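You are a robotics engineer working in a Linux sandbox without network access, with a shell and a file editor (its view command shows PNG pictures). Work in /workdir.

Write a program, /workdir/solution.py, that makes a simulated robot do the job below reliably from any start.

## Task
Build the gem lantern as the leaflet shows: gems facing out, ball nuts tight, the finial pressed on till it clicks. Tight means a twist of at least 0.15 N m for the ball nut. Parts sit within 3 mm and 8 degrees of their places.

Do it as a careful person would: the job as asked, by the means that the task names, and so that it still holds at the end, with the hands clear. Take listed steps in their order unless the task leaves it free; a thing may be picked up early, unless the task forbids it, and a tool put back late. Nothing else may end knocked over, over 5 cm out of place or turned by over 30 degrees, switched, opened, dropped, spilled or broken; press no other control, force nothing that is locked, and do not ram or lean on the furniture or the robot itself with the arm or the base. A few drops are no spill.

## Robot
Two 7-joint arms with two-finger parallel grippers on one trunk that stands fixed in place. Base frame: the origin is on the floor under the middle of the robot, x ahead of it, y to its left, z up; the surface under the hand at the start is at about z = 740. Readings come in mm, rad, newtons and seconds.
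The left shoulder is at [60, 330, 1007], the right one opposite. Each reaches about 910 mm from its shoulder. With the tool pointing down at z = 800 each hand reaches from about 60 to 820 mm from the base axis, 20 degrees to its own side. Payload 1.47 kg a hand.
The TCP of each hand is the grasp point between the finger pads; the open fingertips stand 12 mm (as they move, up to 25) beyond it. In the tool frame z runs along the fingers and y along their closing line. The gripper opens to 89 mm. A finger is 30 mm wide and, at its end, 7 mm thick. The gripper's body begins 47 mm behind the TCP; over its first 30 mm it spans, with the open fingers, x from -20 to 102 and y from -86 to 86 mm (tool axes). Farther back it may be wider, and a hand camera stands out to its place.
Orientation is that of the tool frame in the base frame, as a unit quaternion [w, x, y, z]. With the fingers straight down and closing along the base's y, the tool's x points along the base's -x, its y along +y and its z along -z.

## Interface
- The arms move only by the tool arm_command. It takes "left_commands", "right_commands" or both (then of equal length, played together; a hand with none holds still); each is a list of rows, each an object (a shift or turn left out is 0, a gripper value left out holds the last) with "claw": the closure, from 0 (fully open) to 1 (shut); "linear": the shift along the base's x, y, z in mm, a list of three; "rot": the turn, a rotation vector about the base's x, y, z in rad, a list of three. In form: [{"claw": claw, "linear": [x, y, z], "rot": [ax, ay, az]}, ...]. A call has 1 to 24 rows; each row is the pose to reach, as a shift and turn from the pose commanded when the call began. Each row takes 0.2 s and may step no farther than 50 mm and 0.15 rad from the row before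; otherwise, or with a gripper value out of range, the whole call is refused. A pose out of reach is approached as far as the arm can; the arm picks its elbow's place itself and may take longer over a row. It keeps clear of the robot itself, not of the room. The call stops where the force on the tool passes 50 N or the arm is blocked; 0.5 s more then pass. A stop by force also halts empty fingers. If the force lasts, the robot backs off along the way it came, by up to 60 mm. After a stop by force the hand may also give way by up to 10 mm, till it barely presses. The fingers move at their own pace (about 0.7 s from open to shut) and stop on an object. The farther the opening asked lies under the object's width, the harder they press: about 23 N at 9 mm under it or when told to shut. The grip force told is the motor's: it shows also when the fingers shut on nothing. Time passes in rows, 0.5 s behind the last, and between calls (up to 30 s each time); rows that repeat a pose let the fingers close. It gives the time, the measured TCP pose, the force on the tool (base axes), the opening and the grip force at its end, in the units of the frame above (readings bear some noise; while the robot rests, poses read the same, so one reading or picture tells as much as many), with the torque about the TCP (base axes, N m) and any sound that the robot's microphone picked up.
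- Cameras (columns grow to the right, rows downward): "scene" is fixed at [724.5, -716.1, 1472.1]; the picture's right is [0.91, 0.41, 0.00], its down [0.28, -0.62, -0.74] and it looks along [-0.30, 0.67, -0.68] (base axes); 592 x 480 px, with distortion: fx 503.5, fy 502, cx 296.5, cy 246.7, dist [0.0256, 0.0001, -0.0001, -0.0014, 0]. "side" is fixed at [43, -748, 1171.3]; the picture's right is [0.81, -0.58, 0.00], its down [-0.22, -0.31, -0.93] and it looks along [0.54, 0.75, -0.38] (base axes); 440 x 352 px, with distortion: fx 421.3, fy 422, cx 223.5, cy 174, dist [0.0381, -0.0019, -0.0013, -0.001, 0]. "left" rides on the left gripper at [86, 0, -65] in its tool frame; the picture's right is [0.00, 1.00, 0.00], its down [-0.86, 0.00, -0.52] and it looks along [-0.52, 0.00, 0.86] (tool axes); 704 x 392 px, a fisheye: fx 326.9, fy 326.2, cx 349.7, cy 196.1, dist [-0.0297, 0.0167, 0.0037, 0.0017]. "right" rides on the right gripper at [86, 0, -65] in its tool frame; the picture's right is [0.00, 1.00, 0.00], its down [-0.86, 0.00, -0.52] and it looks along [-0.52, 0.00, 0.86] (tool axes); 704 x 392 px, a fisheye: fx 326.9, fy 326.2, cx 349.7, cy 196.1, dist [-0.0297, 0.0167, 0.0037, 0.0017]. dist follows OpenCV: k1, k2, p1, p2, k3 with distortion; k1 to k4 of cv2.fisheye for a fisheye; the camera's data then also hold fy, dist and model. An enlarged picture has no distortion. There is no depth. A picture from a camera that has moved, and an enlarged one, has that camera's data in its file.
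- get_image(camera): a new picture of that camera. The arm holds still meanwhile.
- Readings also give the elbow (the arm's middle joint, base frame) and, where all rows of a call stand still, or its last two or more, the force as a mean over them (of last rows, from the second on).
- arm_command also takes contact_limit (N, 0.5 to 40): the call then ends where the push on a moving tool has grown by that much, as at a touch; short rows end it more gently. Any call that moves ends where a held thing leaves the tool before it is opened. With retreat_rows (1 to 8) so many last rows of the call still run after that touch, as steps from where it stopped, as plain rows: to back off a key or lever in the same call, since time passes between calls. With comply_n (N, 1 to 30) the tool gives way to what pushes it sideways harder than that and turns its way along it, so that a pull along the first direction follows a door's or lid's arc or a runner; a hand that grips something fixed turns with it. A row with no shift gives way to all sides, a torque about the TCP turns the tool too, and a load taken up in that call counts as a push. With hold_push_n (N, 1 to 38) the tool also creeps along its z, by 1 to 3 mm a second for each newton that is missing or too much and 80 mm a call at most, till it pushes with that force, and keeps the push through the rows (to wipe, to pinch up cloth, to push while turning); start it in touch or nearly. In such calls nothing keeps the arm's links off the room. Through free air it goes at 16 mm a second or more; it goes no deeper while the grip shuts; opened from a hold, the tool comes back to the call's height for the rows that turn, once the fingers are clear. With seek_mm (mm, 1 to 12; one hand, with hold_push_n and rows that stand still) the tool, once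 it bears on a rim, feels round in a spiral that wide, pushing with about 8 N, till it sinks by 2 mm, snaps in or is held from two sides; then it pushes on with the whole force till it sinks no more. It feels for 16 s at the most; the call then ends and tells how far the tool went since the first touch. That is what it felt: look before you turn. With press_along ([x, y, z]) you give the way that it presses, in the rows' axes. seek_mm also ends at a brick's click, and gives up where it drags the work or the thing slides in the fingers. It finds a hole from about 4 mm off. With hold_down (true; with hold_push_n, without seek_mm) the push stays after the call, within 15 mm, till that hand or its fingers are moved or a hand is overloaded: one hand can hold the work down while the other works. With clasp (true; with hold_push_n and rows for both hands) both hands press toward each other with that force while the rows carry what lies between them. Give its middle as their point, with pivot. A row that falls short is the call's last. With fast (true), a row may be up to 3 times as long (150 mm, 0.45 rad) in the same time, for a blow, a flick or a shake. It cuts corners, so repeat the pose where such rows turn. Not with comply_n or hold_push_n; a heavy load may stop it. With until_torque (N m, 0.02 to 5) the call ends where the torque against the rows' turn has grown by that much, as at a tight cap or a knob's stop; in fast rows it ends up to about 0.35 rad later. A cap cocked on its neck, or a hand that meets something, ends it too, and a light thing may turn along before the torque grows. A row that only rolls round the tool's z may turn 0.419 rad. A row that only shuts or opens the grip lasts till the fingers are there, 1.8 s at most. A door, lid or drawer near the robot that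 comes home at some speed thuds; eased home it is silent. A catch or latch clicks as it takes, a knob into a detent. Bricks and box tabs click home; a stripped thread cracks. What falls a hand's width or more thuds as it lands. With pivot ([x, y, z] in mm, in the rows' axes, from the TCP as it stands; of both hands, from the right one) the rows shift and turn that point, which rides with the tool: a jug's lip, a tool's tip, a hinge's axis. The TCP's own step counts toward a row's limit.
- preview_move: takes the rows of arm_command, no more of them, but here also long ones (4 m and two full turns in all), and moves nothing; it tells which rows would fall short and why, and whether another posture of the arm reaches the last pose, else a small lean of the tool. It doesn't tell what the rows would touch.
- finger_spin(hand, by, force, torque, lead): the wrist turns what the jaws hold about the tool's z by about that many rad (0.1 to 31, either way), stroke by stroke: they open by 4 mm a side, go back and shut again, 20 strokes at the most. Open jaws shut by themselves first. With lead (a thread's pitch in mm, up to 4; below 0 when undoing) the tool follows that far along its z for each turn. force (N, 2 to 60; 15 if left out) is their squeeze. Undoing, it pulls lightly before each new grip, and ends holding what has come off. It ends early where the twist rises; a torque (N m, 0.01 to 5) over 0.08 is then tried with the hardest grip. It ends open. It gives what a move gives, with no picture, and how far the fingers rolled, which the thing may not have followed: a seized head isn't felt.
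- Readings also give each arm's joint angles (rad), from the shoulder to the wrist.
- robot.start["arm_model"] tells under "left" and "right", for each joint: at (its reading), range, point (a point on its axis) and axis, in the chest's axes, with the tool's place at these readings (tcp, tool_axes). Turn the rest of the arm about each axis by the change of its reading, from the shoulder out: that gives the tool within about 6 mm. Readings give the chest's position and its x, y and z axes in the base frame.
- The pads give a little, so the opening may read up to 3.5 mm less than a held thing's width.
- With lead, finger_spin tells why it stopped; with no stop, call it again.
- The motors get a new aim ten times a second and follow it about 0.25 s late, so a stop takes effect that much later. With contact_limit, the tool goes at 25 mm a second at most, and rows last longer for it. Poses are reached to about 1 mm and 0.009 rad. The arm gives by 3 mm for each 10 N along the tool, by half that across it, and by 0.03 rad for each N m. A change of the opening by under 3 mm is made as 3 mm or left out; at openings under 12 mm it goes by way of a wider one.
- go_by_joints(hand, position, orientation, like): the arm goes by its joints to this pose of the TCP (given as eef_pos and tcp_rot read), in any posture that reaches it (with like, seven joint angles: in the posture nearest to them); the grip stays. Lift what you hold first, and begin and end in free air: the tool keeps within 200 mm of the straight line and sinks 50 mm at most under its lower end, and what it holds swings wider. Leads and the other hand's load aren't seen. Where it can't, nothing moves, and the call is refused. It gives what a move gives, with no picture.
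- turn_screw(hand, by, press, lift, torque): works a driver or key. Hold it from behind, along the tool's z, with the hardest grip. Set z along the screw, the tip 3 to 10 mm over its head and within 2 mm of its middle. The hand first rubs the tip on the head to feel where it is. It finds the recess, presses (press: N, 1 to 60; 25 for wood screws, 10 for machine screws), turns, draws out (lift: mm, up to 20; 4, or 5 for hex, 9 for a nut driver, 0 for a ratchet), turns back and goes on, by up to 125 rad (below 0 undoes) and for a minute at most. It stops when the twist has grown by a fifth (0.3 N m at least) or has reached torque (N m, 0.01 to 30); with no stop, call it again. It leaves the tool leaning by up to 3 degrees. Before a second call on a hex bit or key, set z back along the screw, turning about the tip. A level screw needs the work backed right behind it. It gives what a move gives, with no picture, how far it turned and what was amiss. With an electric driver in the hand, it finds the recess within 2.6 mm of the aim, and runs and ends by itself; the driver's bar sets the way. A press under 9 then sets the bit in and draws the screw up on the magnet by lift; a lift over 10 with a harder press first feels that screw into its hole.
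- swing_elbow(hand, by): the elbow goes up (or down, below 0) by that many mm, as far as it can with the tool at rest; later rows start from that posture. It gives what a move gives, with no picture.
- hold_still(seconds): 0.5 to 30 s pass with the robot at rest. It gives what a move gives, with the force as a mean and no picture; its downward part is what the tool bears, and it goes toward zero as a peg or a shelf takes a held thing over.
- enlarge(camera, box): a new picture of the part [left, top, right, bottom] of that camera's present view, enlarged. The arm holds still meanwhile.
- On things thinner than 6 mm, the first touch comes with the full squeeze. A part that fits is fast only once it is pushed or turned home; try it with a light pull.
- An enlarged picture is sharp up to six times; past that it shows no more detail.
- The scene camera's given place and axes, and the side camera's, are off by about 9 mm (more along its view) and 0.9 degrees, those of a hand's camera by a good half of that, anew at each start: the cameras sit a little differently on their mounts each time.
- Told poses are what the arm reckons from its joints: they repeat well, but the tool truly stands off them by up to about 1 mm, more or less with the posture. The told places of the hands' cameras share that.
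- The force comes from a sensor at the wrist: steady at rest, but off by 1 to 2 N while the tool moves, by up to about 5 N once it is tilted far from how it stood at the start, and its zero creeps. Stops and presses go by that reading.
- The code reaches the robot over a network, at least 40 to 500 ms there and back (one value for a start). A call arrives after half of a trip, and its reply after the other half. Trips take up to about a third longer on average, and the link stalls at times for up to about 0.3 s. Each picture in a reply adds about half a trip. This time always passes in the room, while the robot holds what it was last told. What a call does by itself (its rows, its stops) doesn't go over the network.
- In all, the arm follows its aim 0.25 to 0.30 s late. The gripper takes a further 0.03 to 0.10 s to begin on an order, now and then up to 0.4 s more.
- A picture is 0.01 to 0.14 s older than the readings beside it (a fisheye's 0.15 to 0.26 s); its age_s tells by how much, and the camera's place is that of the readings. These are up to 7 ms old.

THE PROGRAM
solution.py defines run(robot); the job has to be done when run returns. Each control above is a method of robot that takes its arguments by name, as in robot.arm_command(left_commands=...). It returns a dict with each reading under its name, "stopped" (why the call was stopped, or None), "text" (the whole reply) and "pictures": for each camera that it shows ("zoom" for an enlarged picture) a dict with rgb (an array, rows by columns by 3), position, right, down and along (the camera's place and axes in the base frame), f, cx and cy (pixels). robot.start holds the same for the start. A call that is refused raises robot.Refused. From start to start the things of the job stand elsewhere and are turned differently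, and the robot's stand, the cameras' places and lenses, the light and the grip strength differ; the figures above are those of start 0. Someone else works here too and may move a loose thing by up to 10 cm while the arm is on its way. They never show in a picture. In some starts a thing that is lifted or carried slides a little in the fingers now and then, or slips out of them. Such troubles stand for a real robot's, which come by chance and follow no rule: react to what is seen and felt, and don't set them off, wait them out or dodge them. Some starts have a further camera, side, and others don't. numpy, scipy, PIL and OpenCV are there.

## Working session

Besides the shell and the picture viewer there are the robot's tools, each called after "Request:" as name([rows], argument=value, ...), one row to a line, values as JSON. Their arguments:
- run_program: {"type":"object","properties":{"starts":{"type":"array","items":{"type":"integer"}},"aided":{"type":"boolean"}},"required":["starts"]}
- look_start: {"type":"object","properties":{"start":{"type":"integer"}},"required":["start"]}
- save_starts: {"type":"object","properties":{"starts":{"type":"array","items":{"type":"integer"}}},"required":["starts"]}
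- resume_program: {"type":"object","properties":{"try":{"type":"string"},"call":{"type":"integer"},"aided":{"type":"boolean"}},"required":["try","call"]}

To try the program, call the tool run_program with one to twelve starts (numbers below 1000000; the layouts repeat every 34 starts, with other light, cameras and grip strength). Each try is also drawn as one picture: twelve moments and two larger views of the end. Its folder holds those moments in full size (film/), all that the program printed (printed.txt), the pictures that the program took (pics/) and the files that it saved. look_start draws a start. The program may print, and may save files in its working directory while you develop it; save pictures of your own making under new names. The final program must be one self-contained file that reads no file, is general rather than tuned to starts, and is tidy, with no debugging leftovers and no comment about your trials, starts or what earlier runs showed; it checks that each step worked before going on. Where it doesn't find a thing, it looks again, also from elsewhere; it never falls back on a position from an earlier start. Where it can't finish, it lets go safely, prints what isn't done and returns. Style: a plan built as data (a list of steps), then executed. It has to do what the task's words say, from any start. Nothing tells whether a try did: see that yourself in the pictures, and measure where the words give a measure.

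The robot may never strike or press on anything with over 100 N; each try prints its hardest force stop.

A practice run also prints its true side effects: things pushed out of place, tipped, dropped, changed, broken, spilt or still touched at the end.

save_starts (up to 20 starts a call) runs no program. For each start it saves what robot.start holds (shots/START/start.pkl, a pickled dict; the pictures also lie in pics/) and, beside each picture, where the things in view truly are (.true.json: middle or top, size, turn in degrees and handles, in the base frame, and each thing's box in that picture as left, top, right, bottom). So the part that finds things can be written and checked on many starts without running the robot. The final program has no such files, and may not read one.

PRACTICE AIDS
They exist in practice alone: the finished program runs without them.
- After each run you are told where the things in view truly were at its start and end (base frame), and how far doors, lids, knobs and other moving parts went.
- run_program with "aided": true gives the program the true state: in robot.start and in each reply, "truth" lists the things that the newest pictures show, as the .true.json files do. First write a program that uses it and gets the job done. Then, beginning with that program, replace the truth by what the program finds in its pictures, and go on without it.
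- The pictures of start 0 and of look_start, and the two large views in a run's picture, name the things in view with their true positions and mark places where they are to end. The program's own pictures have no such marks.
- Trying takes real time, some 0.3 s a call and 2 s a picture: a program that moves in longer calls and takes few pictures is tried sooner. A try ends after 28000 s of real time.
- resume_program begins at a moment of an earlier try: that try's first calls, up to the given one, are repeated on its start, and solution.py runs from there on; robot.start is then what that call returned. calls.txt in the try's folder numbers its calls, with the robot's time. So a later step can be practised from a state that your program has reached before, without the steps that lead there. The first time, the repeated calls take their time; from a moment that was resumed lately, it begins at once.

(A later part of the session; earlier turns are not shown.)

```bash
cd /workdir; sed -n 421,900p final.py
```

```text
FINIAL = Kind("finial", Shape(
    [lathe([(7.3, 0), (7.3, 9)], sides=8, phase=22.5),
     lathe([(7.3, 9), (10.3, 13), (10.3, 22), (0.7, 37)], sides=8, phase=22.5)]), ("pink",), 45, ((90, 22.5), (90, 0)))
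POST_RACK = Kind("post rack", Shape([block([-30, 30], [-100, 100], [0, 12])]), ("wood",), 180)
PANE_RACK = Kind("pane rack", Shape(
    [block([-45.5, 45.5], [-91.2, 91.2], [0, 18])],
    [np.array([(-45.5, y + side, 18), (45.5, y + side, 18)]) for y in SLOTS for side in (-2, 2)]),
    ("wood", "pink", "teal"), 180)
LEAFLET = Kind("leaflet", Shape([Convex([(x + 0.577 * z, y, z + 5.6) for x in (0, 2) for y in (-210, 210)
                                         for z in (0, 264)])]), ("white",), 360, shade=0.5)
RACKED = {POST_RACK: (POST, [shift(0, y, 12) for y in (-78, -26, 26, 78)]),
          PANE_RACK: (PANE, [shift(0, y, 6) for y in SLOTS])}
OTHER_END = {POST: shift(z=100) @ turn(y=180), PANE: shift(z=95) @ turn(y=180)}
STOCK = [LEAFLET, POST_RACK, PANE_RACK, TOP, BASE, DOME, HOLDER, CANDLE, FINIAL, NUT, NUT, NUT, NUT]


@dataclass
class Grip:
    """Where the pads take a part, how far down the fingers may reach, and the way they close."""
    height: float
    floor: float
    width: float
    ways: tuple = tuple(range(0, 360, 15))
    off_middle: float = 0.0


SQUARELY = (0, 90, 180, 270)
GRIPS = {BASE: [Grip(21.5, 19.5, 51.4, SQUARELY)], TOP: [Grip(13, 6.5, 56.2)], HOLDER: [Grip(19, 8, 44)],
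         CANDLE: [Grip(43, 31.5, 36)], POST: [Grip(74, 62, 18, SQUARELY)],
         PANE: [Grip(66, 54, 6, (90, 270), 1.5), Grip(58, 46, 76.6, (0, 180)), Grip(40, 28, 76.6, (0, 180))],
         NUT: [Grip(13, 3, 22.4)], DOME: [Grip(15, 8, 56)],
         FINIAL: [Grip(17.5, 9, 20, tuple(np.arange(0, 360, 22.5)))]}


@dataclass
class Seat:
    """A part's place on a host or the table. It enters its mates depth above there, and is clear at hover."""
    kind: Kind
    frame: np.ndarray
    depth: float = 0.0
    hover: float = 25.0
    mates: tuple = ()
    hue: str = None
    host: Kind = BASE
    slack: float = 3.0              # it may be let go this far above its place

    @property
    def spins(self):
        """The turns about its own axis that leave the part as good in this seat."""
        if self.kind is BASE:
            return [0]
        return range(0, 360, self.kind.period if self.kind.period > 30 else 15)


RACK_SEATS = [Seat(PANE, slot @ turn(z=yaw), 12, 40, (PANE_RACK,), host=PANE_RACK)
              for slot in RACKED[PANE_RACK][1] for yaw in (0, 180)]


# ---------------------------------------------------------------- hands

DOWN = turn(y=180)
CAMERA = shift(86.27, 0, -64.38) @ turn(y=-31.14) @ turn(z=90)
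FULL_OPENING = 88.8


class Trouble(Exception):
    """A step did not go as it should."""


def tool_frame(position, yaw, pitch=0.0):
    """At yaw 0 the camera is on the robot's side; pitch raises the camera."""
    return shift(*position) @ turn(z=yaw) @ turn(y=pitch) @ DOWN


def fingertip(opening):
    """How far the fingertips stand beyond the TCP."""
    return float(np.sqrt(55 ** 2 - (opening / 2 - 9.035) ** 2) - 30.04)


def fingers(opening):
    tip, solids = fingertip(opening), []
    for side in (-1, 1):
        for half, inner, outer, end in ((14.5, 0.1, 2.5, tip - 1.15), (15.25, 1.9, 7.5, tip), (8.4, 5, 13.9, tip - 12)):
            rim = ((half, tip - 36), (half, end - 1), (half - 1, end))
            solids.append(Convex([(way * x, side * (opening / 2 + y), z)
                                  for way in (-1, 1) for x, z in rim for y in (inner, outer)], creases=False))
    return Shape(solids)


@functools.cache
def jaws(opening):
    """The fingers with their knuckles and the housing: what the hand's own camera sees of it."""
    tip, half = fingertip(opening), opening / 2
    knuckle = ((half + 2, -36), (half + 16, -40), (half + 53, -64), (half + 50, -85), (half / 2, -75))
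    return Shape([
        *fingers(opening).solids,
        *(Convex([(x, side * y, tip + z) for x in (-14, 14) for y, z in knuckle]) for side in (-1, 1)),
        Convex([(way * x, y, z) for way in (-1, 1) for y in (-52, 52) for x, z in ((26, -46), (38, -150))])])


@functools.cache
def gripper(opening):
    """The whole hand, with its wrist and camera."""
    return Shape([
        *jaws(opening).solids, lathe([(42, -150), (50, -280)], sides=12), block([-57, -33], [-16, 16], [-118, -80]),
        Convex([(x, y, z) for y in (-13, 13) for x, z in ((35, -126), (35, -112), (75, -77), (97, -64), (110, -84))])])


class Hand:
    """One arm, with its gripper and camera."""

    def __init__(self, robot, name, readings):
        self.robot, self.name, self.readings = robot, name, readings
        model = readings["arm_model"][name]
        self.shoulder = np.add(readings["chest position"], model["point"][1])
        self.side = np.sign(self.shoulder[1])
        self.roll_sense = -np.sign(np.dot(model["axis"][6], model["tool_axes"][2]))
        self.lens = readings["pictures"][name]
        self.mount = np.eye(4)
        self.calibrated, self.grasp, self.heard, self.balks = False, None, "", []
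        self.table = np.zeros(2, np.float32)

    def call(self, control, **arguments):
        try:
            reply = getattr(self.robot, control)(**arguments)
        except self.robot.Refused as refusal:
            raise Trouble(f"{control} was refused: {refusal}") from refusal
        self.readings.update(reply)
        self.heard += reply["text"].partition("heard:")[2]
        if self.slipped:
            raise Trouble(f"the {self.grasp.thing.kind.name} slipped out of the fingers")
        return reply

    def command(self, rows, **options):
        return self.call("arm_command", **{self.name + "_commands": rows}, **options)

    @property
    def pose(self):
        frame = shift(*self.readings[self.name + "_eef_pos"])
        frame[:3, :3] = Rotation.from_quat(np.roll(self.readings[self.name + "_tcp_rot"], -1)).as_matrix()
        return frame

    @property
    def opening(self):
        return self.readings[self.name + "_gripper_width"]

    @property
    def force(self):
        return np.array(self.readings[self.name + "_ft_force"])

    @property
    def joints(self):
        return self.readings[self.name + "_joint angles"]

    @property
    def slipped(self):
        return bool(self.grasp) and self.opening < self.grasp.width - 5

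    @property
    def wound(self):
        return abs(self.joints[2]) > 1.7 or self.joints[5] < 0

    def winding(self, frame, near=180.0):
        """The tool's yaw from the arm's heading. The wrist cannot turn through 0 or 360."""
        swing = self.swing(frame)
        yaw = heading(-(turn(*-swing) @ frame)[:3, 0])
        return near + wrap(yaw - heading(frame[:3, 3] - self.shoulder) - near)

    @staticmethod
    def swing(frame):
        axis = np.cross([0, 0, -1], frame[:3, 2])[:2]
        return axis / max(norm(axis), 1e-9) * (180 - lean(frame))

    def reach_left(self, frame):
        """How far the arm is from being stretched, folded up or at the other shoulder, with the tool at this frame."""
        arm, across = apply(inverse(frame), self.shoulder * [[1, 1, 1], [1, -1, 1]]) + [0, 0, 247]
        span = np.hypot(norm(arm[:2]) - 76, arm[2])
        return min(648 - span, span - 150, norm(across) - 240)

    def raised(self, frame, by):
        """The frame raised by that much, or as far as the arm reaches."""
        rises = [rise for rise in np.arange(by, 0, -4) if self.reach_left(shift(z=rise) @ frame) > 6]
        return shift(z=max(rises, default=0)) @ frame

    def stations(self, goals):
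        """The present pose and the goals as rows of position, swing and unwound yaw."""
        roll = 180 + self.roll_sense * np.degrees(self.joints[6])
        rows, near = [], roll
        for frame in [self.pose, *goals]:
            if not rows or norm(frame[:3, 0] - last[:3, 0]) > 0.3:
                winding = self.winding(frame, 180 if rows else roll)
            else:
                winding = self.winding(frame, near)
            rows.append([*frame[:3, 3], *self.swing(frame), winding + heading(frame[:3, 3] - self.shoulder)])
            last, near = frame, winding
        return np.array(rows)

    def path(self, goals, step=46.0, since=0):
        """Frames 0.2 s apart that lead through the goals, easing in and out of each."""
        frames, stations = [], self.stations(goals)[since:]
        for a, b in zip(stations, stations[1:]):
            count = int(1.5 * max(norm(b[:3] - a[:3]) / step, norm(b[3:] - a[3:]) / 7.5)) + 1
            for t in np.arange(1, count + 1) / count:
                s = a + (b - a) * t * t * (3 - 2 * t)
                frames.append(shift(*s[:3]) @ turn(*s[3:5]) @ turn(z=s[5]) @ DOWN)
        return frames

    def rows(self, frames, origin):
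        return [{"linear": (f[:3, 3] - origin[:3, 3]).tolist(),
                 "rot": Rotation.from_matrix(f[:3, :3] @ origin[:3, :3].T).as_rotvec().tolist()} for f in frames]

    def move(self, *goals, step=46.0):
        # An elbow that has sunk behind the shoulder would go round it, till the first joint is at its stop.
        if self.joints[1] < -0.4 and abs(self.joints[2]) > 0.4 and self.miss(goals[-1]) > 100:
            if self.grasp:
                self.command([{"linear": [0, 0, 15]}])
            self.call("swing_elbow", hand=self.name, by=200)
        frames, origin = self.path(goals, step), self.pose
        for k in range(0, len(frames), 22):
            reply = self.command(self.rows(frames[k:k + 22], origin))
            origin = frames[k:k + 22][-1]
            if not reply["stopped"] and 5 < self.miss(origin) < 45:
                reply = self.command(self.rows(self.path([origin], step), self.pose))
            if reply["stopped"] or self.miss(origin) > 15:
                self.balks.append(goals[-1])
                raise Trouble(f"the {self.name} arm stopped short: {reply['stopped'] or 'out of reach'}")

    def miss(self, frame):
        return gap(self.pose, frame)

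    def feel(self, goal, limit, step, **options):
        """Goes straight to a goal until the push has grown by limit; tells whether it did."""
        origin = self.pose
        way, swing = goal[:3, 3] - origin[:3, 3], Rotation.from_matrix(goal[:3, :3] @ origin[:3, :3].T).as_rotvec()
        count = int(max(norm(way), 100 * norm(swing)) / step) + 1
        for k in range(0, count, 24):
            rows = [{"linear": (way * i / count).tolist(), "rot": (swing * i / count).tolist()}
                    for i in range(1, min(24, count - k) + 1)]
            if self.command(rows, contact_limit=limit, **options)["stopped"]:
                return True
        return False

    def unwind(self):
        """Takes the usual posture for a tool that points down near the shoulder, if there is a way to it."""
        self.call("swing_elbow", hand=self.name, by=400)
        with contextlib.suppress(Trouble):
            self.call("go_by_joints", hand=self.name, position=self.readings[self.name + "_eef_pos"],
                      orientation=self.readings[self.name + "_tcp_rot"], like=[-0.6, -0.5, 0, 2.3, 0, 1.35, -0.6])

    def open_to(self, opening):
        self.command([{"claw": float(np.clip(1 - opening / FULL_OPENING, 0, 1))}])

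    def settle(self):
        self.call("hold_still", seconds=0.5)

    def look(self, points):
        """An enlarged picture that takes in the points, as far as the camera sees them."""
        seen = apply(inverse(self.pose @ CAMERA @ self.mount), points)
        angle = np.arctan2(norm(seen[:, :2]), seen[:, 2])
        angle *= 1 + sum(k * angle ** (2 * i + 2) for i, k in enumerate(self.lens["dist"]))
        pixels = [self.lens["cx"], self.lens["cy"]] + seen[:, :2] * (self.lens["f"] * angle / norm(seen[:, :2]))[:, None]
        size = np.array(self.lens["rgb"].shape[1::-1])
        margin = np.maximum(6, (100 - np.ptp(pixels, axis=0)) / 2)
        low = np.clip(pixels.min(0) - margin, [100, 0], size - [160, 60])
        high = np.clip(pixels.max(0) + margin, low + 60, size - [100, 0])
        picture = self.call("enlarge", camera=self.name, box=[*low.tolist(), *high.tolist()])["pictures"]["zoom"]
        told = shift(*picture["position"])
        told[:3, :3] = Rotation.from_matrix(np.column_stack([picture[k] for k in ("right", "down", "along")])).as_matrix()
        view = View(picture, told @ self.mount, self.table)
        view.tool = told @ inverse(CAMERA)
        view.cover = [(jaws(round(self.opening)), view.tool)]
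        return view

    def calibrate(self):
        """Finds how the camera sits on its mount, from pictures of the fingers; tells whether it did."""
        sightings = []
        for opening in (18, FULL_OPENING):
            self.open_to(opening)
            shape = fingers(self.opening)
            view = self.look(apply(self.pose, np.vstack([1.25 * shape.corners, [0, 0, 45]])))
            view.cover = []
            sightings.append(Sighting(view, shape, lambda x: np.eye(4), camera=lambda x: CAMERA @ nudge(x), shade=1))
        x = search(sightings, np.zeros(6), (0, 15, 1), (1, 15, 1), (2, 24, 2))
        x, share = fit(sightings, x, [4, 4, 4, 0.5, 0.5, 0.5], (2, 1.6, 1, 0.6, 0.4, 0.4, 0.3))
        if share > 0.62:
            self.mount, self.calibrated = nudge(x), True
        return self.calibrated

    def learn_table(self, views):
        """Takes the commonest green in these pictures as the table's colour in this camera."""
        green = np.vstack([view.chroma()[::6, ::6].reshape(-1, 2) for view in views])
        green = green[(green[:, 0] < -0.07) & (green.sum(1) < -0.18)]
        for _ in range(3):
            green = green[norm(green - np.median(green, 0)) < 0.1]
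        self.table[:] = np.median(green, 0)


# ---------------------------------------------------------------- the table and what is on it

CELL = 2.0
GRID = np.stack(np.meshgrid(np.arange(-100, 1200, CELL), np.arange(-800, 800, CELL), indexing="ij"), -1)
MIDDLE = np.array([480.0, -30.0])


def cells(points):
    at = np.round((points[..., :2] - GRID[0, 0]) / CELL).astype(int)
    return np.clip(at[..., 0], 0, GRID.shape[0] - 1), np.clip(at[..., 1], 0, GRID.shape[1] - 1)


def footprint(solids, frame, origin=GRID[0, 0], size=GRID.shape[:2]):
    mask = np.zeros(size, np.uint8)
    for solid in solids:
        at = (apply(frame, solid.corners)[:, 1::-1] - origin[::-1]) * 16 / CELL
        cv2.fillConvexPoly(mask, cv2.convexHull(at.astype(np.int32)), 1, shift=4)
    return mask


def grown(image, by):
    size = 2 * int(round(by / CELL)) + 1
    return cv2.dilate(image, cv2.getStructuringElement(cv2.MORPH_ELLIPSE, (size, size)))


def clutter(views):
    """A plan of the table: 0 where some picture sees it bare, 1 where none does."""
    points = np.dstack([GRID, np.full(GRID.shape[:2], TABLE + 8)])
    least = np.ones(GRID.shape[:2], np.float32)
    for view in views:
        least = np.fmin(least, norm(view.hues(points)))
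    return np.clip((least - 0.05) / 0.07, 0, 1)


class Room:
    """The heights of the things, widened by three margins."""
    MARGINS = (2, 6, 14)

    def __init__(self, cover):
        top = np.zeros(GRID.shape[:2], np.float32)
        for shape, frame in cover:
            for solid in shape.solids:
                at = np.nonzero(footprint([solid], frame))
                planes, levels = solid.planes @ inverse(frame), apply(frame, solid.corners)[:, 2]
                up = planes[planes[:, 2] > 0.05]
                roof = (-(GRID[at] @ up[:, :2].T + up[:, 3]) / up[:, 2]).min(1)
                top[at] = np.maximum(top[at], np.clip(roof, levels.min(), levels.max()))
        self.top = np.maximum(top, TABLE)
        self.maps = [np.maximum(grown(top, margin) + margin / 2, TABLE + 1) - 2 for margin in self.MARGINS]

    def around(self, points):
        """The widest margin that the points keep from all things; 0 if they meet one."""
        at = cells(points)
        return max([m for m, top in zip(self.MARGINS, self.maps) if np.all(points[..., 2] > top[at])], default=0)


def hue_shares(views, points, cover):
    """For each hue, the share of the points that show it; gold may also glare."""
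    shown = np.concatenate([view.shows(points, cover) for view in views])
    hues = np.vstack([view.hues(points[None])[0] for view in views])[shown]
    glare = np.concatenate([view.glares(points) for view in views])[shown]
    closest = norm(hues[:, None] - np.array(list(HUES.values()))).argmin(1)
    return {hue: np.sum((closest == k) | (glare & (hue == "gold"))) / max(len(hues), 1) for k, hue in enumerate(HUES)}


def core(shape):
    """Points spread through a shape's largest solid."""
    corners = max((solid.corners for solid in shape.solids), key=lambda c: np.ptp(c, axis=0).prod())
    return np.vstack([corners.mean(0) + k * (corners - corners.mean(0)) for k in (0.3, 0.5, 0.7)])


def nearest(views, point):
    views = [view for view in views if view.inside(view.project(point), 30)]
    return sorted(views, key=lambda view: norm(view.frame[:3, 3] - point))[:5]


def moved(thing):
    """A thing's frame by parameters: a shift, a turn about the vertical, and two tilts, first about its x."""
    pivot = shift(*thing.middle) @ turn(z=heading(thing.frame[:3, 0]))
    local = inverse(pivot) @ thing.frame
    return lambda x: shift(*x[:3]) @ pivot @ turn(z=x[3]) @ turn(*x[4:6]) @ local


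class Scene:
    """Where the things are."""

    def __init__(self, shoulders):
        self.things = [Thing(kind, turn(z=90), lost=True, vague=kind is FINIAL) for kind in STOCK]
        self.base = self.things[STOCK.index(BASE)]
        for kind, (part, slots) in RACKED.items():
            self.things += [Thing(part, turn(z=90) @ slot, self.things[STOCK.index(kind)]) for slot in slots]
        self.within_reach = np.min([norm(GRID - s[:2]) for s in shoulders], 0) < 1000
        self.within_reach &= (GRID[..., 0] > 150) & (np.abs(GRID[..., 1]) < 640)
        self.bare = np.zeros(GRID.shape[:2], np.uint8)
        self.heed, self.inland = np.ones((2, *GRID.shape[:2]), np.float32)

    def riders(self, carrier):
        return [thing for thing in self.things if thing.on is carrier]

    def loose(self, kind):
        return [thing for thing in self.things if thing.kind is kind and thing.on is not self.base and thing.known]

    def host(self, seat):
        return self.things[STOCK.index(seat.host)]

    def place(self, seat):
        return self.host(seat).frame @ seat.frame if seat.host else seat.frame

    def occupant(self, seat):
        parts = [t for t in self.riders(self.host(seat)) if t.kind is seat.kind and t.known]
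        return next((part for part in parts if norm((part.frame - self.place(seat))[:3, 3]) < 15), None)

    def free_slots(self, thing):
        """The seats in a rack that a thing could stand in."""
        return [seat for seat in RACK_SEATS
                if seat.kind is thing.kind and self.host(seat).known and self.occupant(seat) in (None, thing)]

    def cover(self, *but):
        return [(t.kind.shape, t.frame) for t in self.things if t.known and t not in but]

    def put(self, thing, frame):
        """Gives a thing a new frame; what it carries goes along."""
        for rider in self.riders(thing):
            rider.frame = frame @ inverse(thing.frame) @ rider.frame
        thing.frame = frame

    def carry(self, thing, frame, on):
        """Notes that the robot has taken a thing elsewhere; its old place is bare now."""
        if not thing.on:
            self.bare |= grown(footprint(thing.kind.shape.solids, thing.frame), 8)
        self.put(thing, frame)
        thing.on = on

    def lose(self, thing):
        """Marks a thing as lost, and with it the rack that may have taken it along."""
        for each in (thing, thing.on or thing):
            each.lost = each.vague = True

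    def missing(self):
        return [thing.kind.name for thing in self.things if thing.lost]

    def measure(self, thing, views, span=5.0, level=0.0):
        """Fits a thing to the views. Gives its frame, and the share of its outline that was found.

        It may be off by span to the side, and by level in height.
        """
        kind, cover = thing.kind, self.cover(thing)
        sightings = [Sighting(view, kind.shape, moved(thing), cover, shade=kind.shade) for view in views]
        step = max(1.0, span / 6)
        swing = np.degrees(step / max(norm(thing.corners[:, :2] - thing.middle[:2]).max(), 15)) * 1.5
        round_ = abs(thing.frame[2, 2]) > 0.98 and kind.period < 45
        leaning, askew = thing.upright and kind is PANE, not thing.upright and kind in OTHER_END and len(views) > 1
        x = search(sightings, np.zeros(6), (0, span, step), (1, span, step), (3, 0 if round_ else 3 * swing, swing),
                   (4, 4 * leaning * (span > 4), 2))
        spread = [5, 5, 5, 10, 10, 10] if askew else [5, 5, level, 0 if round_ else 10, 2 * leaning, 0]
        x, share = fit(sightings, x, spread, (1.5 * step, 1.2, 0.8, 0.5, 0.4))
        return moved(thing)(x), share

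    def recognise(self, thing, views):
        """Finds out from close views how a lost thing rests near its frame."""
        kind, ground = thing.kind, Room(self.cover()).top[cells(thing.middle)]
        spot = shift(*thing.middle[:2], ground) @ turn(z=heading(thing.frame[:3, 2]))
        frames, body = [thing.frame, *(spot @ kind.lies)], shift(*core(kind.shape).mean(0))
        if kind is CANDLE and not thing.upright:
            frames.append(thing.frame @ body @ turn(y=180) @ inverse(body))
        fits = [self.measure(Thing(kind, frame), views, 10, level=2) for frame in frames]
        # Upside down, the holder shows only lines that it shows upright too.
        doubt = 0.12 if kind is HOLDER else 0.06
        frame, share = max(fits, key=lambda entry: entry[1] - doubt * lean(entry[0]) / 180)
        if share > 0.5:
            thing.frame, thing.lost, thing.vague = frame, False, False
            if kind is PANE:
                self.turn_gems(thing, views[-1])

    @staticmethod
    def turn_gems(pane, view):
        """Notes which of its faces a pane has its gems on; tells whether that is news."""
        facing = apply(inverse(pane.frame), view.frame[:3, 3])[1] > 0
        near_face = pane.frame @ turn(z=0 if facing else 180)
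        news = facing != (Sighting(view, GEMS, lambda x: near_face).strength(None) > 0.11)
        pane.frame = pane.frame @ turn(z=180 * news)
        return news
```

```bash
cd /workdir; sed -n 901,1380p final.py
```

```text
    def likeness(self, thing, view):
        """A map of a view: 1 where it turns from the ground's hue to a thing's, -1 where not, 0 if it cannot tell."""
        rack, unlike, alike = np.zeros((3, *view.rgb.shape[:2]), np.uint8)
        hue = thing.hue or thing.kind.hues[0]
        for other in [other for other in self.things if other.known]:
            mask = rack if other.kind in RACKED else alike if hue == (other.hue or other.kind.hues[0]) else unlike
            for solid in other.kind.shape.solids:
                outline = view.project(apply(other.frame, solid.corners)).clip(-5000, 5000)
                cv2.fillConvexPoly(mask, cv2.convexHull(outline.astype(np.int32)), 1)
        ground, own = rack * complex(*HUES["wood"]), complex(*HUES[hue])
        change = ((view.chroma() - view.table) @ [1, 1j] - ground) * np.exp(-1j * np.angle(own - ground))
        excess = np.minimum(change.real, abs(own - ground) + 1.5 * abs(own) - change.real)
        excess -= abs(change.imag) / 2 + 0.3 * abs(own) ** 2 + 0.04
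        return cv2.GaussianBlur((np.clip(30 * excess, unlike - 1.0, 1) * (1 - alike)).astype(np.float32), (0, 0), 2)

    def tumbled(self, thing, views):
        """The frame near a thing's last one, at any tilt, in which it covers most of its hue in the views."""
        shape, random, ground = thing.kind.shape, np.random.default_rng(0), Room(self.cover()).top
        views = nearest(views, thing.middle)
        maps, size = [self.likeness(thing, view) for view in views], np.ptp(shape.corners, axis=0)
        points = size * random.uniform(-0.5, 0.5, (120, 3))
        poses = random.uniform([-110, -110, -60, 0, 0, -180], [110, 110, 0, 360, 95, 180], (15000, 6))
        poses[:, :3] += thing.middle
        for scale in np.geomspace(0.5, 0.02, 20):
            turns = Rotation.from_euler("ZYZ", poses[:, 3:], degrees=True).as_matrix()
            poses[:, 2] = np.max([poses[:, 2], TABLE + np.abs(turns[:, 2]) @ size / 2, ground[cells(poses)] + 4], 0)
            score = np.zeros(len(poses))
            for (view, like), some in itertools.product(zip(views, maps), np.arange(len(poses)).reshape(-1, 750)):
                at = view.project(poses[some, None, :3] + points @ turns[some].transpose(0, 2, 1)).astype(np.float32)
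                sight = poses[some, :3] - view.frame[:3, 3]
                area = np.abs(np.einsum("ni,nij->nj", sight, turns[some])) @ (size.min() / size) / norm(sight)
                score[some] += area * cv2.remap(like, at[..., 0], at[..., 1], cv2.INTER_LINEAR).mean(1) / len(views)
            best = np.argsort(-score)[:150]
            frame = shift(*poses[best[0], :3])
            frame[:3, :3] = turns[best[0]]
            poses = np.repeat(poses[best], 15, 0) + scale * random.normal(0, [30, 30, 20, 40, 30, 30], (2250, 6))
        frame = frame @ shift(*-shape.middle)
        return min(2 * score.max(), 0.55), frame @ OTHER_END[thing.kind] if lean(frame) > 90 else frame

    def perched(self, thing, views):
        """How much of a small thing's hue the views show on top of other things, and the spot where they show most."""
        heights = Room(self.cover(*self.loose(LEAFLET))).top
        on_top = (heights > TABLE + 3) & (heights < TABLE + 150)
        spots, shape = np.column_stack([GRID[on_top], heights[on_top]]), thing.kind.shape
        score, count = np.zeros(len(spots)), np.zeros(len(spots))
        for view, some in itertools.product(views, np.array_split(np.arange(len(spots)), 3)):
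            at = view.project(spots[some, None] + circle(shape.radius / 2, shape.middle[2], sides=8)).astype(np.float32)
            score[some] += cv2.remap(self.likeness(thing, view), at[..., 0], at[..., 1], cv2.INTER_LINEAR).mean(1)
            count[some] += view.inside(at).all(1)
        score /= np.maximum(count, 4)
        return min(score.max(), 0.55), shift(*spots[score.argmax()])

    def proposals(self, thing, plan):
        """The frames at which a thing's footprint stands out most in the plan."""
        found, kind, shape = [], thing.kind, thing.kind.shape
        for rest in kind.rests if thing.vague else kind.rests[:1]:
            period = 360 if lean(rest) % 180 else kind.period if kind.period >= 90 else 1
            yaws = np.arange(-45, 46, 3) if kind is LEAFLET else np.arange(0, period, min(15, 360 / kind.shape.radius))
            size = 2 * int((norm(apply(rest, kind.shape.corners)[:, :2]).max() + 12) / CELL) + 1
            best, best_yaw = np.full(plan.shape, -1.0), np.zeros(plan.shape)
            for yaw in yaws:
                inside = footprint(shape.solids, turn(z=yaw) @ rest, np.full(2, -CELL * (size // 2)), (size, size))
                rim = grown(inside, 8) - grown(inside, 2)
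                response = cv2.filter2D(plan, -1, (inside / inside.sum() - rim / rim.sum()).astype(np.float32))
                best_yaw[response > best] = yaw
                best = np.maximum(best, response)
            peaks = np.nonzero((best == ndimage.maximum_filter(best, 15)) & (best > 0.3) & self.within_reach)
            found += [(best[at], shift(*GRID[at], TABLE) @ turn(z=best_yaw[at]) @ rest) for at in zip(*peaks)]
        return sorted(found, key=lambda entry: -entry[0])

    def clearest(self, trial, views, but):
        """The three views that show a thing best."""
        points, cover = apply(trial.frame, core(trial.kind.shape)), self.cover(*but)
        clear = [(view.shows(points, cover).mean(), view) for view in views]
        clear.sort(key=lambda entry: norm(entry[1].frame[:3, 3] - trial.middle) / (entry[0] + 0.01) ** 2)
        return [view for part, view in clear[:3] if part > 0.4 * clear[0][0]]

    def judge(self, thing, frame, views):
        """How well the views agree with a lost thing at this frame, and its better frame."""
        kind, trial = thing.kind, Thing(thing.kind, frame)
        views = self.clearest(trial, views, [thing])
        if not views:
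            return 0.0, frame
        shares = hue_shares(views, apply(frame, core(kind.shape)), self.cover())
        colour = 1 if kind is PANE and lean(frame) < 45 else sum(shares[hue] for hue in kind.hues)
        if colour < 0.3:
            return 0.0, frame
        fits = [self.measure(trial, [view]) for view in views]
        frame = max(fits, key=lambda entry: entry[1])[0]
        for rider in self.riders(thing):
            fits.append(self.measure(Thing(rider.kind, frame @ inverse(thing.frame) @ rider.frame), views[:1]))
        return np.mean([share for _, share in fits]) * min(1.0, colour + 0.3), frame

    def find(self, thing, views, plan):
        """Looks for a lost thing where it was, and wherever no known thing stands."""
        kind = thing.kind
        for shape, frame in self.cover():
            plan[grown(footprint(shape.solids, frame), 2) > 0] = 0
        judged = [(*self.judge(thing, thing.frame, views), 0.6)] if thing.frame[2, 3] > 0 else []
        proposals = self.proposals(thing, plan)[:8 * len(kind.rests)]
        if kind in OTHER_END:
            response, frame = self.tumbled(thing, views)
            proposals += [(response, frame @ turn(z=z)) for z in (0, 180 if kind is PANE else 45) if lean(frame) > 10]
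            proposals += [(0.55, self.place(seat)) for seat in self.free_slots(thing)]
        elif thing.vague and kind.shape.radius < 50:
            response, spot = self.perched(thing, views)
            proposals += [(response, frame) for frame in spot @ kind.lies if response > 0.3]
        for response, frame in proposals:
            if self.riders(thing):
                frame = frame @ turn(z=-round(heading((inverse(thing.frame) @ frame)[:3, 0]) / kind.period) * kind.period)
            if all(response > score * earlier for score, _, earlier in judged):
                judged.append((*self.judge(thing, frame, views), response))
        score, frame, response = max(judged, key=lambda entry: entry[0] * entry[2], default=(0, None, 0))
        if score * response > 0.2:
            if norm(apply(frame, kind.shape.middle) - thing.middle) > 15 or lean(frame) > 10:
                thing.on = None
            self.put(thing, frame)
            thing.lost, thing.vague = False, thing.vague and not thing.on

    def update(self, views):
        """Looks for all lost things in new views of the table."""
        plan = clutter(views)
        self.bare = (plan < 0.5).astype(np.uint8)
        for thing in self.things:
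            if thing.lost:
                self.find(thing, views, plan * self.heed)
        for pane in self.loose(PANE):
            if not pane.hue:
                points = apply(pane.frame, [[x, 0, z] for x in range(-30, 31, 6) for z in (50, 60, 70, 80, 90)])
                pane.hue = max(PANE.hues, key=hue_shares(views, points, self.cover(pane)).get)

    def map_table(self):
        """Notes where the table ends, and what else is on it: that counts for little when a thing is looked for again."""
        self.heed[self.clearance(*self.things) == 0] = 0.4
        table = ndimage.binary_fill_holes(self.clearance(*(thing for thing in self.things if thing.kind is not LEAFLET)))
        self.inland = CELL * ndimage.distance_transform_edt(table)

    def steps_inland(self, point):
        """The steps from a point that gain room to the table's edge and the leaflet, best first."""
        steps = np.vstack([circle(length, 0, sides=16) for length in (60, 110, 160)])
        gain = np.minimum(self.inland[cells(point + steps)], 170) - self.inland[cells(point)] - 0.5 * norm(steps)
        return steps[np.argsort(-gain)[:np.sum(gain > 10)]]

    def clearance(self, *but):
        """For each cell, how far the table is bare all round it."""
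        free = self.bare.copy()
        for thing in but:
            free |= grown(footprint(thing.kind.shape.solids, thing.frame), 8)
        for shape, frame in self.cover(*but):
            free[footprint(shape.solids, frame) > 0] = 0
        return CELL * cv2.distanceTransform(free, cv2.DIST_L2, 5)

    def free_spots(self, radius):
        """Places on the bare table with room around them, the roomiest in the robot's middle first."""
        room = self.clearance() - radius
        worth = np.where(room > 12, np.minimum(room, 55) - 0.25 * norm(GRID - MIDDLE), -np.inf)
        while worth.max() > -np.inf:
            spot = GRID[np.unravel_index(worth.argmax(), worth.shape)]
            worth[norm(GRID - spot) < 60] = -np.inf
            yield spot


# ---------------------------------------------------------------- choosing grasps

PITCHES = (0, 15, 30, 45, 55, -15, -35, -45)
CROWDING = {0: np.inf, 2: 3.0, 6: 0.7, 14: 0.0}
WRIST = np.vstack([circle(radius, z) for radius in (80, 120) for z in (-225, -290)])


@dataclass
class Grasp:
    hand: Hand
    thing: Thing
    in_hand: np.ndarray
    width: float
    other_end: bool = False         # a part with like ends is to stand on what was its head
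    cost: float = 0.0
    taken_at: np.ndarray = None

    @property
    def tool(self):
        return self.thing.frame @ (OTHER_END[self.thing.kind] if self.other_end else np.eye(4)) @ inverse(self.in_hand)

    @property
    def opening(self):
        return min(self.width + 16, FULL_OPENING)

    def rise(self, tool):
        """How far the open hand has to rise from this frame to be well clear of the thing."""
        tips = apply(tool, jaws(round(self.opening)).corners)[:, 2].min()
        return apply(tool @ self.in_hand, self.thing.kind.shape.corners)[:, 2].max() + 25 - tips

    @property
    def above(self):
        return self.hand.raised(self.tool, self.rise(self.tool))


def strain(hand, tool, rise):
    """How ill the arm can take a pose and rise from it; infinite if it cannot."""
    reach = min(hand.reach_left(tool) - 3, hand.reach_left(shift(z=rise) @ tool))
    if reach < 7 or lean(tool) < 120:
        return np.inf
    twist = abs(hand.winding(tool) - 180)
    cost = 5 * np.exp(-reach / 20) + 2 * (twist / 148) ** 4 + (180 - lean(tool)) / 15
    return cost + sum(8 for balk in hand.balks if gap(tool, balk) < 200) if twist < 148 else np.inf


def crowding(room, tool, openings):
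    """How near the hand comes to things. The wrist may stand out to any side, which matters once the tool leans."""
    cost = CROWDING[room.around(apply(tool, np.vstack([gripper(round(w)).skin for w in openings])))]
    return cost + 6 * (lean(tool) < 160 and not room.around(apply(tool, WRIST)))


def holds(kind, frame):
    """The ways to hold a part as it stands or lies: its frame in the tool's, and the grip."""
    upright, lowest = lean(frame) < 10, apply(frame, kind.shape.corners)[:, 2].min()
    for grip in GRIPS[kind]:
        point = apply(frame, [0, grip.off_middle, grip.height])
        room_below = grip.height - grip.floor if upright else np.clip(point[2] - lowest - 1.2, 0.8, 12)
        for way, pitch, off_centre in itertools.product(grip.ways, PITCHES, (12.5,) if upright else (12.5, 6)):
            closing = frame[:3, :3] @ unit(way)
            if abs(closing[2]) < (0.35 if grip.width > 70 else 0.12):
                level = turn(z=heading(closing) - 90) @ turn(x=np.degrees(np.arcsin(closing[2])))
                sine, cosine = np.sin(np.radians(pitch)), np.cos(np.radians(pitch))
                depth = (room_below - abs(sine) * (15.25 - abs(off_centre * sine))) / cosine
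                tool = shift(*point) @ level @ turn(y=pitch) @ DOWN @ shift(off_centre * sine, 0, depth - fingertip(grip.width))
                x, _, z = apply(inverse(tool) @ frame, kind.shape.corners).T
                if (depth > 1.5 or kind is PANE) and not np.any((z < -44) & (np.abs(x) < 30)):
                    yield inverse(tool) @ frame, grip


def grasps(hands, thing, room):
    """The grasps that the arms can take, best first."""
    found, kind = [], thing.kind
    ends = [thing.frame] + ([thing.frame @ OTHER_END[kind]] if kind in OTHER_END and lean(thing.frame) > 60 else [])
    for other_end, frame in enumerate(ends):
        for (in_hand, grip), hand in itertools.product(holds(kind, frame), hands):
            grasp = Grasp(hand, thing, in_hand, grip.width, bool(other_end))
            grasp.cost = strain(hand, grasp.tool, grasp.rise(grasp.tool))
            if grasp.cost < np.inf:
                grasp.cost += crowding(room, grasp.tool, (grip.width, grasp.opening))
            if grasp.cost < np.inf:
                found.append(grasp)
    return sorted(found, key=lambda grasp: grasp.cost)


def best_setting(grasp, seat, scene, room):
    """The cost of the best way to set a part in a seat with this grasp, and its turn there."""
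    hand, best, winding = grasp.hand, (np.inf, 0), grasp.hand.winding(grasp.tool)
    for spin in seat.spins:
        tool = scene.place(seat) @ turn(z=spin) @ inverse(grasp.in_hand)
        cost = strain(hand, tool, max(seat.hover, grasp.rise(tool) - 8)) if lean(tool) >= 120 else np.inf
        if cost < best[0]:
            cost += abs(hand.winding(tool) - winding) / 400
            cost += 0.6 * (1 - hand.side * tool[1, 0] + 0.3 * hand.side * tool[1, 2]) if seat.host else 0
        if cost < best[0]:
            best = min(best, (cost + crowding(room, tool, (grasp.width, grasp.width + 10)), spin))
    return best


def best_transfer(options, seat, scene, room):
    """Of these grasps, the one that takes its thing straight to a seat best, after its cost."""
    best = (np.inf, None)
    for grasp in options:
        if grasp.cost < best[0]:
            cost = grasp.cost + best_setting(grasp, seat, scene, room)[0]
            if cost < best[0]:
                best = (cost, grasp)
    return best


def stopovers(thing, scene):
    """Seats on the bare table, in each way that a thing can rest there; a pane stands in the rack's free slots."""
    kind = thing.kind
    yield from scene.free_slots(thing)
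    rests = kind.rests[-1:] if kind is FINIAL else [r for r in kind.rests[:2] if not (thing.upright and lean(r))]
    radius = norm(kind.shape.corners[:, :2]).max() if thing.upright else kind.shape.radius
    for spot, rest in itertools.product(itertools.islice(scene.free_spots(radius + 5), 4), rests):
        for yaw in (0, 90, 180, 270) if lean(rest) else (0,):
            yield Seat(kind, shift(*spot, TABLE + (6 if lean(rest) else 2)) @ turn(z=yaw) @ rest, host=None)


def best_stopover(options, scene, room, onward, limit=np.inf):
    """The best of these grasps to take their thing to a stopover, and the stopover, after the cost.

    onward gives the cost of going on with the thing as it stands there. Together they stay under limit.
    """
    best = (limit, None, None)
    for stopover in stopovers(options[0].thing, scene) if options else ():
        cost, grasp = best_transfer(options, stopover, scene, room)
        if cost < best[0]:
            cost += onward(Thing(stopover.kind, scene.place(stopover), hue=grasp.thing.hue))
        if cost < best[0]:
            best = (cost, grasp, stopover)
    return best


def best_drag(hands, thing, scene):
    """The hand, the tool's first frame and the step to slide a thing toward the open table, with the fingers near shut."""
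    room, clearance = Room(scene.cover(thing)), scene.clearance(thing)
    skin, half = apply(thing.frame, thing.kind.shape.skin), np.ptp(thing.corners[:, 2]) / 2

    def worth(step):
        way = skin + np.arange(1, 0, -15 / norm(step))[:, None, None] * step
        caught = (way[..., 2] + 6 < room.maps[0][cells(way)]).mean(1)
        there = thing.middle + step
        return min(clearance[cells(there)], 90) - 0.25 * norm(there[:2] - MIDDLE) - 0.1 * norm(step) - 900 * caught.max()

    for step in sorted(np.vstack([circle(length, 0) for length in (50, 90, 140)]), key=worth, reverse=True)[:30]:
        along, options = step / norm(step), []
        if thing.kind is PANE:
            spots = [thing.middle, *apply(thing.frame, [[x, 0, z] for x in (-24, 24) for z in (16, 47, 79)])]
        else:
            spots = [thing.middle - 14 * along + aside * unit(heading(step) + 90) for aside in (0, -7, 7)]
        for spot, hand, yaw, pitch in itertools.product(spots, hands, range(0, 360, 20), PITCHES):
            tool = tool_frame(spot, yaw, pitch) @ shift(15 * np.sign(pitch), 0, -fingertip(8))
            cost = (norm(spot - thing.middle) - (spot - thing.middle) @ along) / 15
            for frame in (shift(*part * step) @ tool for part in (0, 1, 0.67, 0.33)):
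                cost += strain(hand, frame, half + 25) / 4 if cost < np.inf else 0
                cost += crowding(room, frame, [8]) / 4 if cost < np.inf else 0
            options.append((cost, hand, tool))
        cost, hand, tool = min(options, key=lambda entry: entry[0])
        if cost < np.inf:
            return hand, tool, step
    raise Trouble(f"the {thing.kind.name} lies out of reach")


def next_transfer(hands, seat, scene):
    """The grasp to go on with to fill a seat, and the stopover if the part cannot go there directly.

    A fallen part is first stood up again, in two turns if need be, also if it is only in the way.
    """
    def ready(thing):
        return thing.hue == seat.hue and (thing.upright or thing.kind is FINIAL)

    def onward(thing, room):
        if ready(thing):
            return 2 + best_transfer(grasps(hands, thing, room), seat, scene, room)[0]
        return 30 + min((grasp.cost for grasp in grasps(hands, thing, room) if lean(grasp.tool) < 150), default=np.inf)

    held, choices = [hand.grasp for hand in hands if hand.grasp], []
    things = [thing for thing in scene.loose(seat.kind) if thing.hue == seat.hue or not thing.upright]
    astray = [thing for thing in things if norm((thing.frame - scene.place(seat))[:3, 3]) < 20]
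    for thing in [held[0].thing] if held else astray or things:
        room = Room(scene.cover(thing))
        choices.append((held or grasps(hands, thing, room), room, ready(thing)))
    best = min(((*best_transfer(options, seat, scene, room), None) for options, room, direct in choices if direct),
               key=lambda entry: entry[0], default=(np.inf, None, None))
    if best[0] > (13 if seat.kind is FINIAL else 8):
        for options, room, _ in choices:
            found = best_stopover(options, scene, room, functools.partial(onward, room=room), best[0])
            best = found if found[1] else best
    return best[1:]


# ---------------------------------------------------------------- building

HIGH = 1046.0
LOOKOUTS = np.array([(380, 400), (540, 420), (700, 380), (680, 120), (530, 110), (370, 110)])
LOOKOUT_SHIFTS = ((0, 0), (-45, -70), (-20, 60))
BEARINGS = (100, 65, 135, 85, 115, 75, 125, 100)
WIDE = np.array([[x, y, 100] for x in (-80, 80) for y in (-64, 40)])
PECKS = [np.zeros(3), *circle(0.9, 0, sides=6), *circle(1.8, 0, sides=10)]
BUILT = Shape([block([-62, 62], [-62, 62], [0, 146])])


def swept(frames, points):
    frames = np.array(frames)
    return np.einsum("fij,pj->fpi", frames[:, :3, :3], points) + frames[:, None, :3, 3]


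class Builder:
    def __init__(self, robot):
        readings = dict(robot.start)
        self.hands = [Hand(robot, name, readings) for name in ("left", "right")]
        self.scene = Scene([hand.shoulder for hand in self.hands])
        self.shifts = itertools.cycle(LOOKOUT_SHIFTS)
        self.parallax = np.zeros(3)
        self.latest, self.attempt = None, 0

    @property
    def clicked(self):
        return any(sound in hand.heard for hand in self.hands for sound in ("snap", "click"))

    def other(self, hand):
        return self.hands[hand is self.hands[0]]

    # -------- getting about

    def route(self, hand, goal):
        """Goals that lead over the things to a goal, no higher than they have to; a part is not raised at the edge."""
        points, load = gripper(round(hand.opening)).skin[::3], hand.grasp and hand.grasp.thing
        if load:
            part = apply(hand.grasp.in_hand, load.kind.shape.skin)
            points = np.vstack([points, part, part + [0, 0, 10]])
        room, lead = Room(self.scene.cover(load)), []

        def passable(goals, margin):
            frames = hand.path(goals, 25, since=1)
            return room.around(swept(frames, points)) >= margin and min(map(hand.reach_left, frames)) > 3

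        def raised(frame, level):
            return hand.raised(frame, level - frame[2, 3])

        def drawn_in(frame, by):
            return shift(*-by * unit(heading(frame[:3, 3] - hand.shoulder))) @ frame

        if load and not load.on and hand.miss(hand.grasp.taken_at) < 5:
            lifted = hand.raised(hand.pose, 50)
            ways = ([lifted, shift(*step) @ lifted] for step in self.scene.steps_inland(load.middle))
            lead = next((way for way in ways if strain(hand, way[1], 50) < np.inf and passable(way, 14)), [])
        start = lead[-1] if lead else hand.pose
        for margin, inward, level in itertools.product((14, 6), (0, 70, 140), np.arange(goal[2, 3], 1150, 20)):
            goals = [raised(start, level), raised(goal, level)]
            if inward:
                goals[1:1] = [raised(drawn_in(start, inward), level), raised(drawn_in(goal, inward), level)]
            if passable(goals, margin):
                return [*lead, *goals, goal]
        raise Trouble(f"no free way for the {hand.name} hand")

    def travel(self, hand, goal):
        """Takes the working hand to a goal; the idle one gives way if it has to."""
        if hand.wound and hand.miss(goal) > 200:
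            self.park(hand)
        goals, idle = self.route(hand, goal), self.other(hand)
        frames, corners = hand.path(goals), gripper(round(FULL_OPENING)).corners
        apart = cKDTree(apply(idle.pose, corners)).query(swept(frames, corners))[0].min()
        if apart < 90 or min((frame[1, 3] - idle.pose[1, 3]) * hand.side for frame in frames) < 60:
            self.park(idle)
        hand.move(*goals)

    def park(self, hand):
        """Takes a hand aside; what it holds stays well over the table."""
        goal = tool_frame([450 if hand.grasp else 330, 520 * hand.side, HIGH], 180)
        if norm(goal[:3, 3] - hand.pose[:3, 3]) > 10:
            hand.move(*self.route(hand, goal))
        if hand.wound:
            hand.unwind()

    def watch(self, hand, seat):
        """Puts the idle hand where its camera sees a seat from the side, and a pane there not edge on."""
        if hand.wound:
            self.park(hand)
        room, place, options = Room(self.scene.cover()), self.scene.place(seat), []
        host = self.scene.host(seat).frame
        busy = cKDTree(apply(self.other(hand).pose, gripper(round(FULL_OPENING)).skin))
        for bearing, distance, skew in itertools.product(hand.side * np.arange(60, 141, 10), (350, 390), (0, -20, 20)):
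            eye = host[:3, 3] + distance * unit(bearing) + [0, 0, 330]
            tool = tool_frame(eye, bearing + 180 + skew, -28) @ shift(*-CAMERA[:3, 3])
            slant = abs(wrap(bearing - heading(host[:3, 0]), 90))
            cost = strain(hand, tool, 0) + crowding(room, tool, [FULL_OPENING]) + distance / 100 + abs(skew) / 15
            cost += 20 * (busy.query(apply(tool, gripper(round(FULL_OPENING)).corners))[0].min() < 70)
            if seat.kind is PANE:
                cost += max(0, 28 - abs(wrap(heading(eye - place[:3, 3]) - heading(place[:3, 0]), 180))) / 3
            cost += abs(abs(bearing) - BEARINGS[self.attempt]) / 25 + abs(slant - 27) / 15
            options.append((cost, len(options), tool))
        tool = min(options)[2]
        if norm(tool[:3, 3] - hand.pose[:3, 3]) > 30 or norm(tool[:3, 0] - hand.pose[:3, 0]) > 0.1:
            hand.move(*self.route(hand, tool))
        if hand.opening < 80:
            hand.open_to(FULL_OPENING)

    # -------- looking

    def survey(self):
        """Looks for the lost things from above, each time from other places."""
        views, lookouts = [], LOOKOUTS + next(self.shifts)
        for hand in self.hands:
            self.park(hand)
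        for hand in [hand for hand in self.hands if not hand.grasp]:
            own = []
            hand.open_to(FULL_OPENING)
            for x, y in lookouts:
                hand.move(tool_frame([x, y * hand.side, HIGH], 180, 15))
                hand.settle()
                if hand.calibrated or hand.calibrate():
                    own.append(hand.look(apply(hand.pose @ CAMERA, WIDE)))
            self.park(hand)
            if not own:
                raise Trouble(f"the {hand.name} camera does not show its fingers clearly")
```

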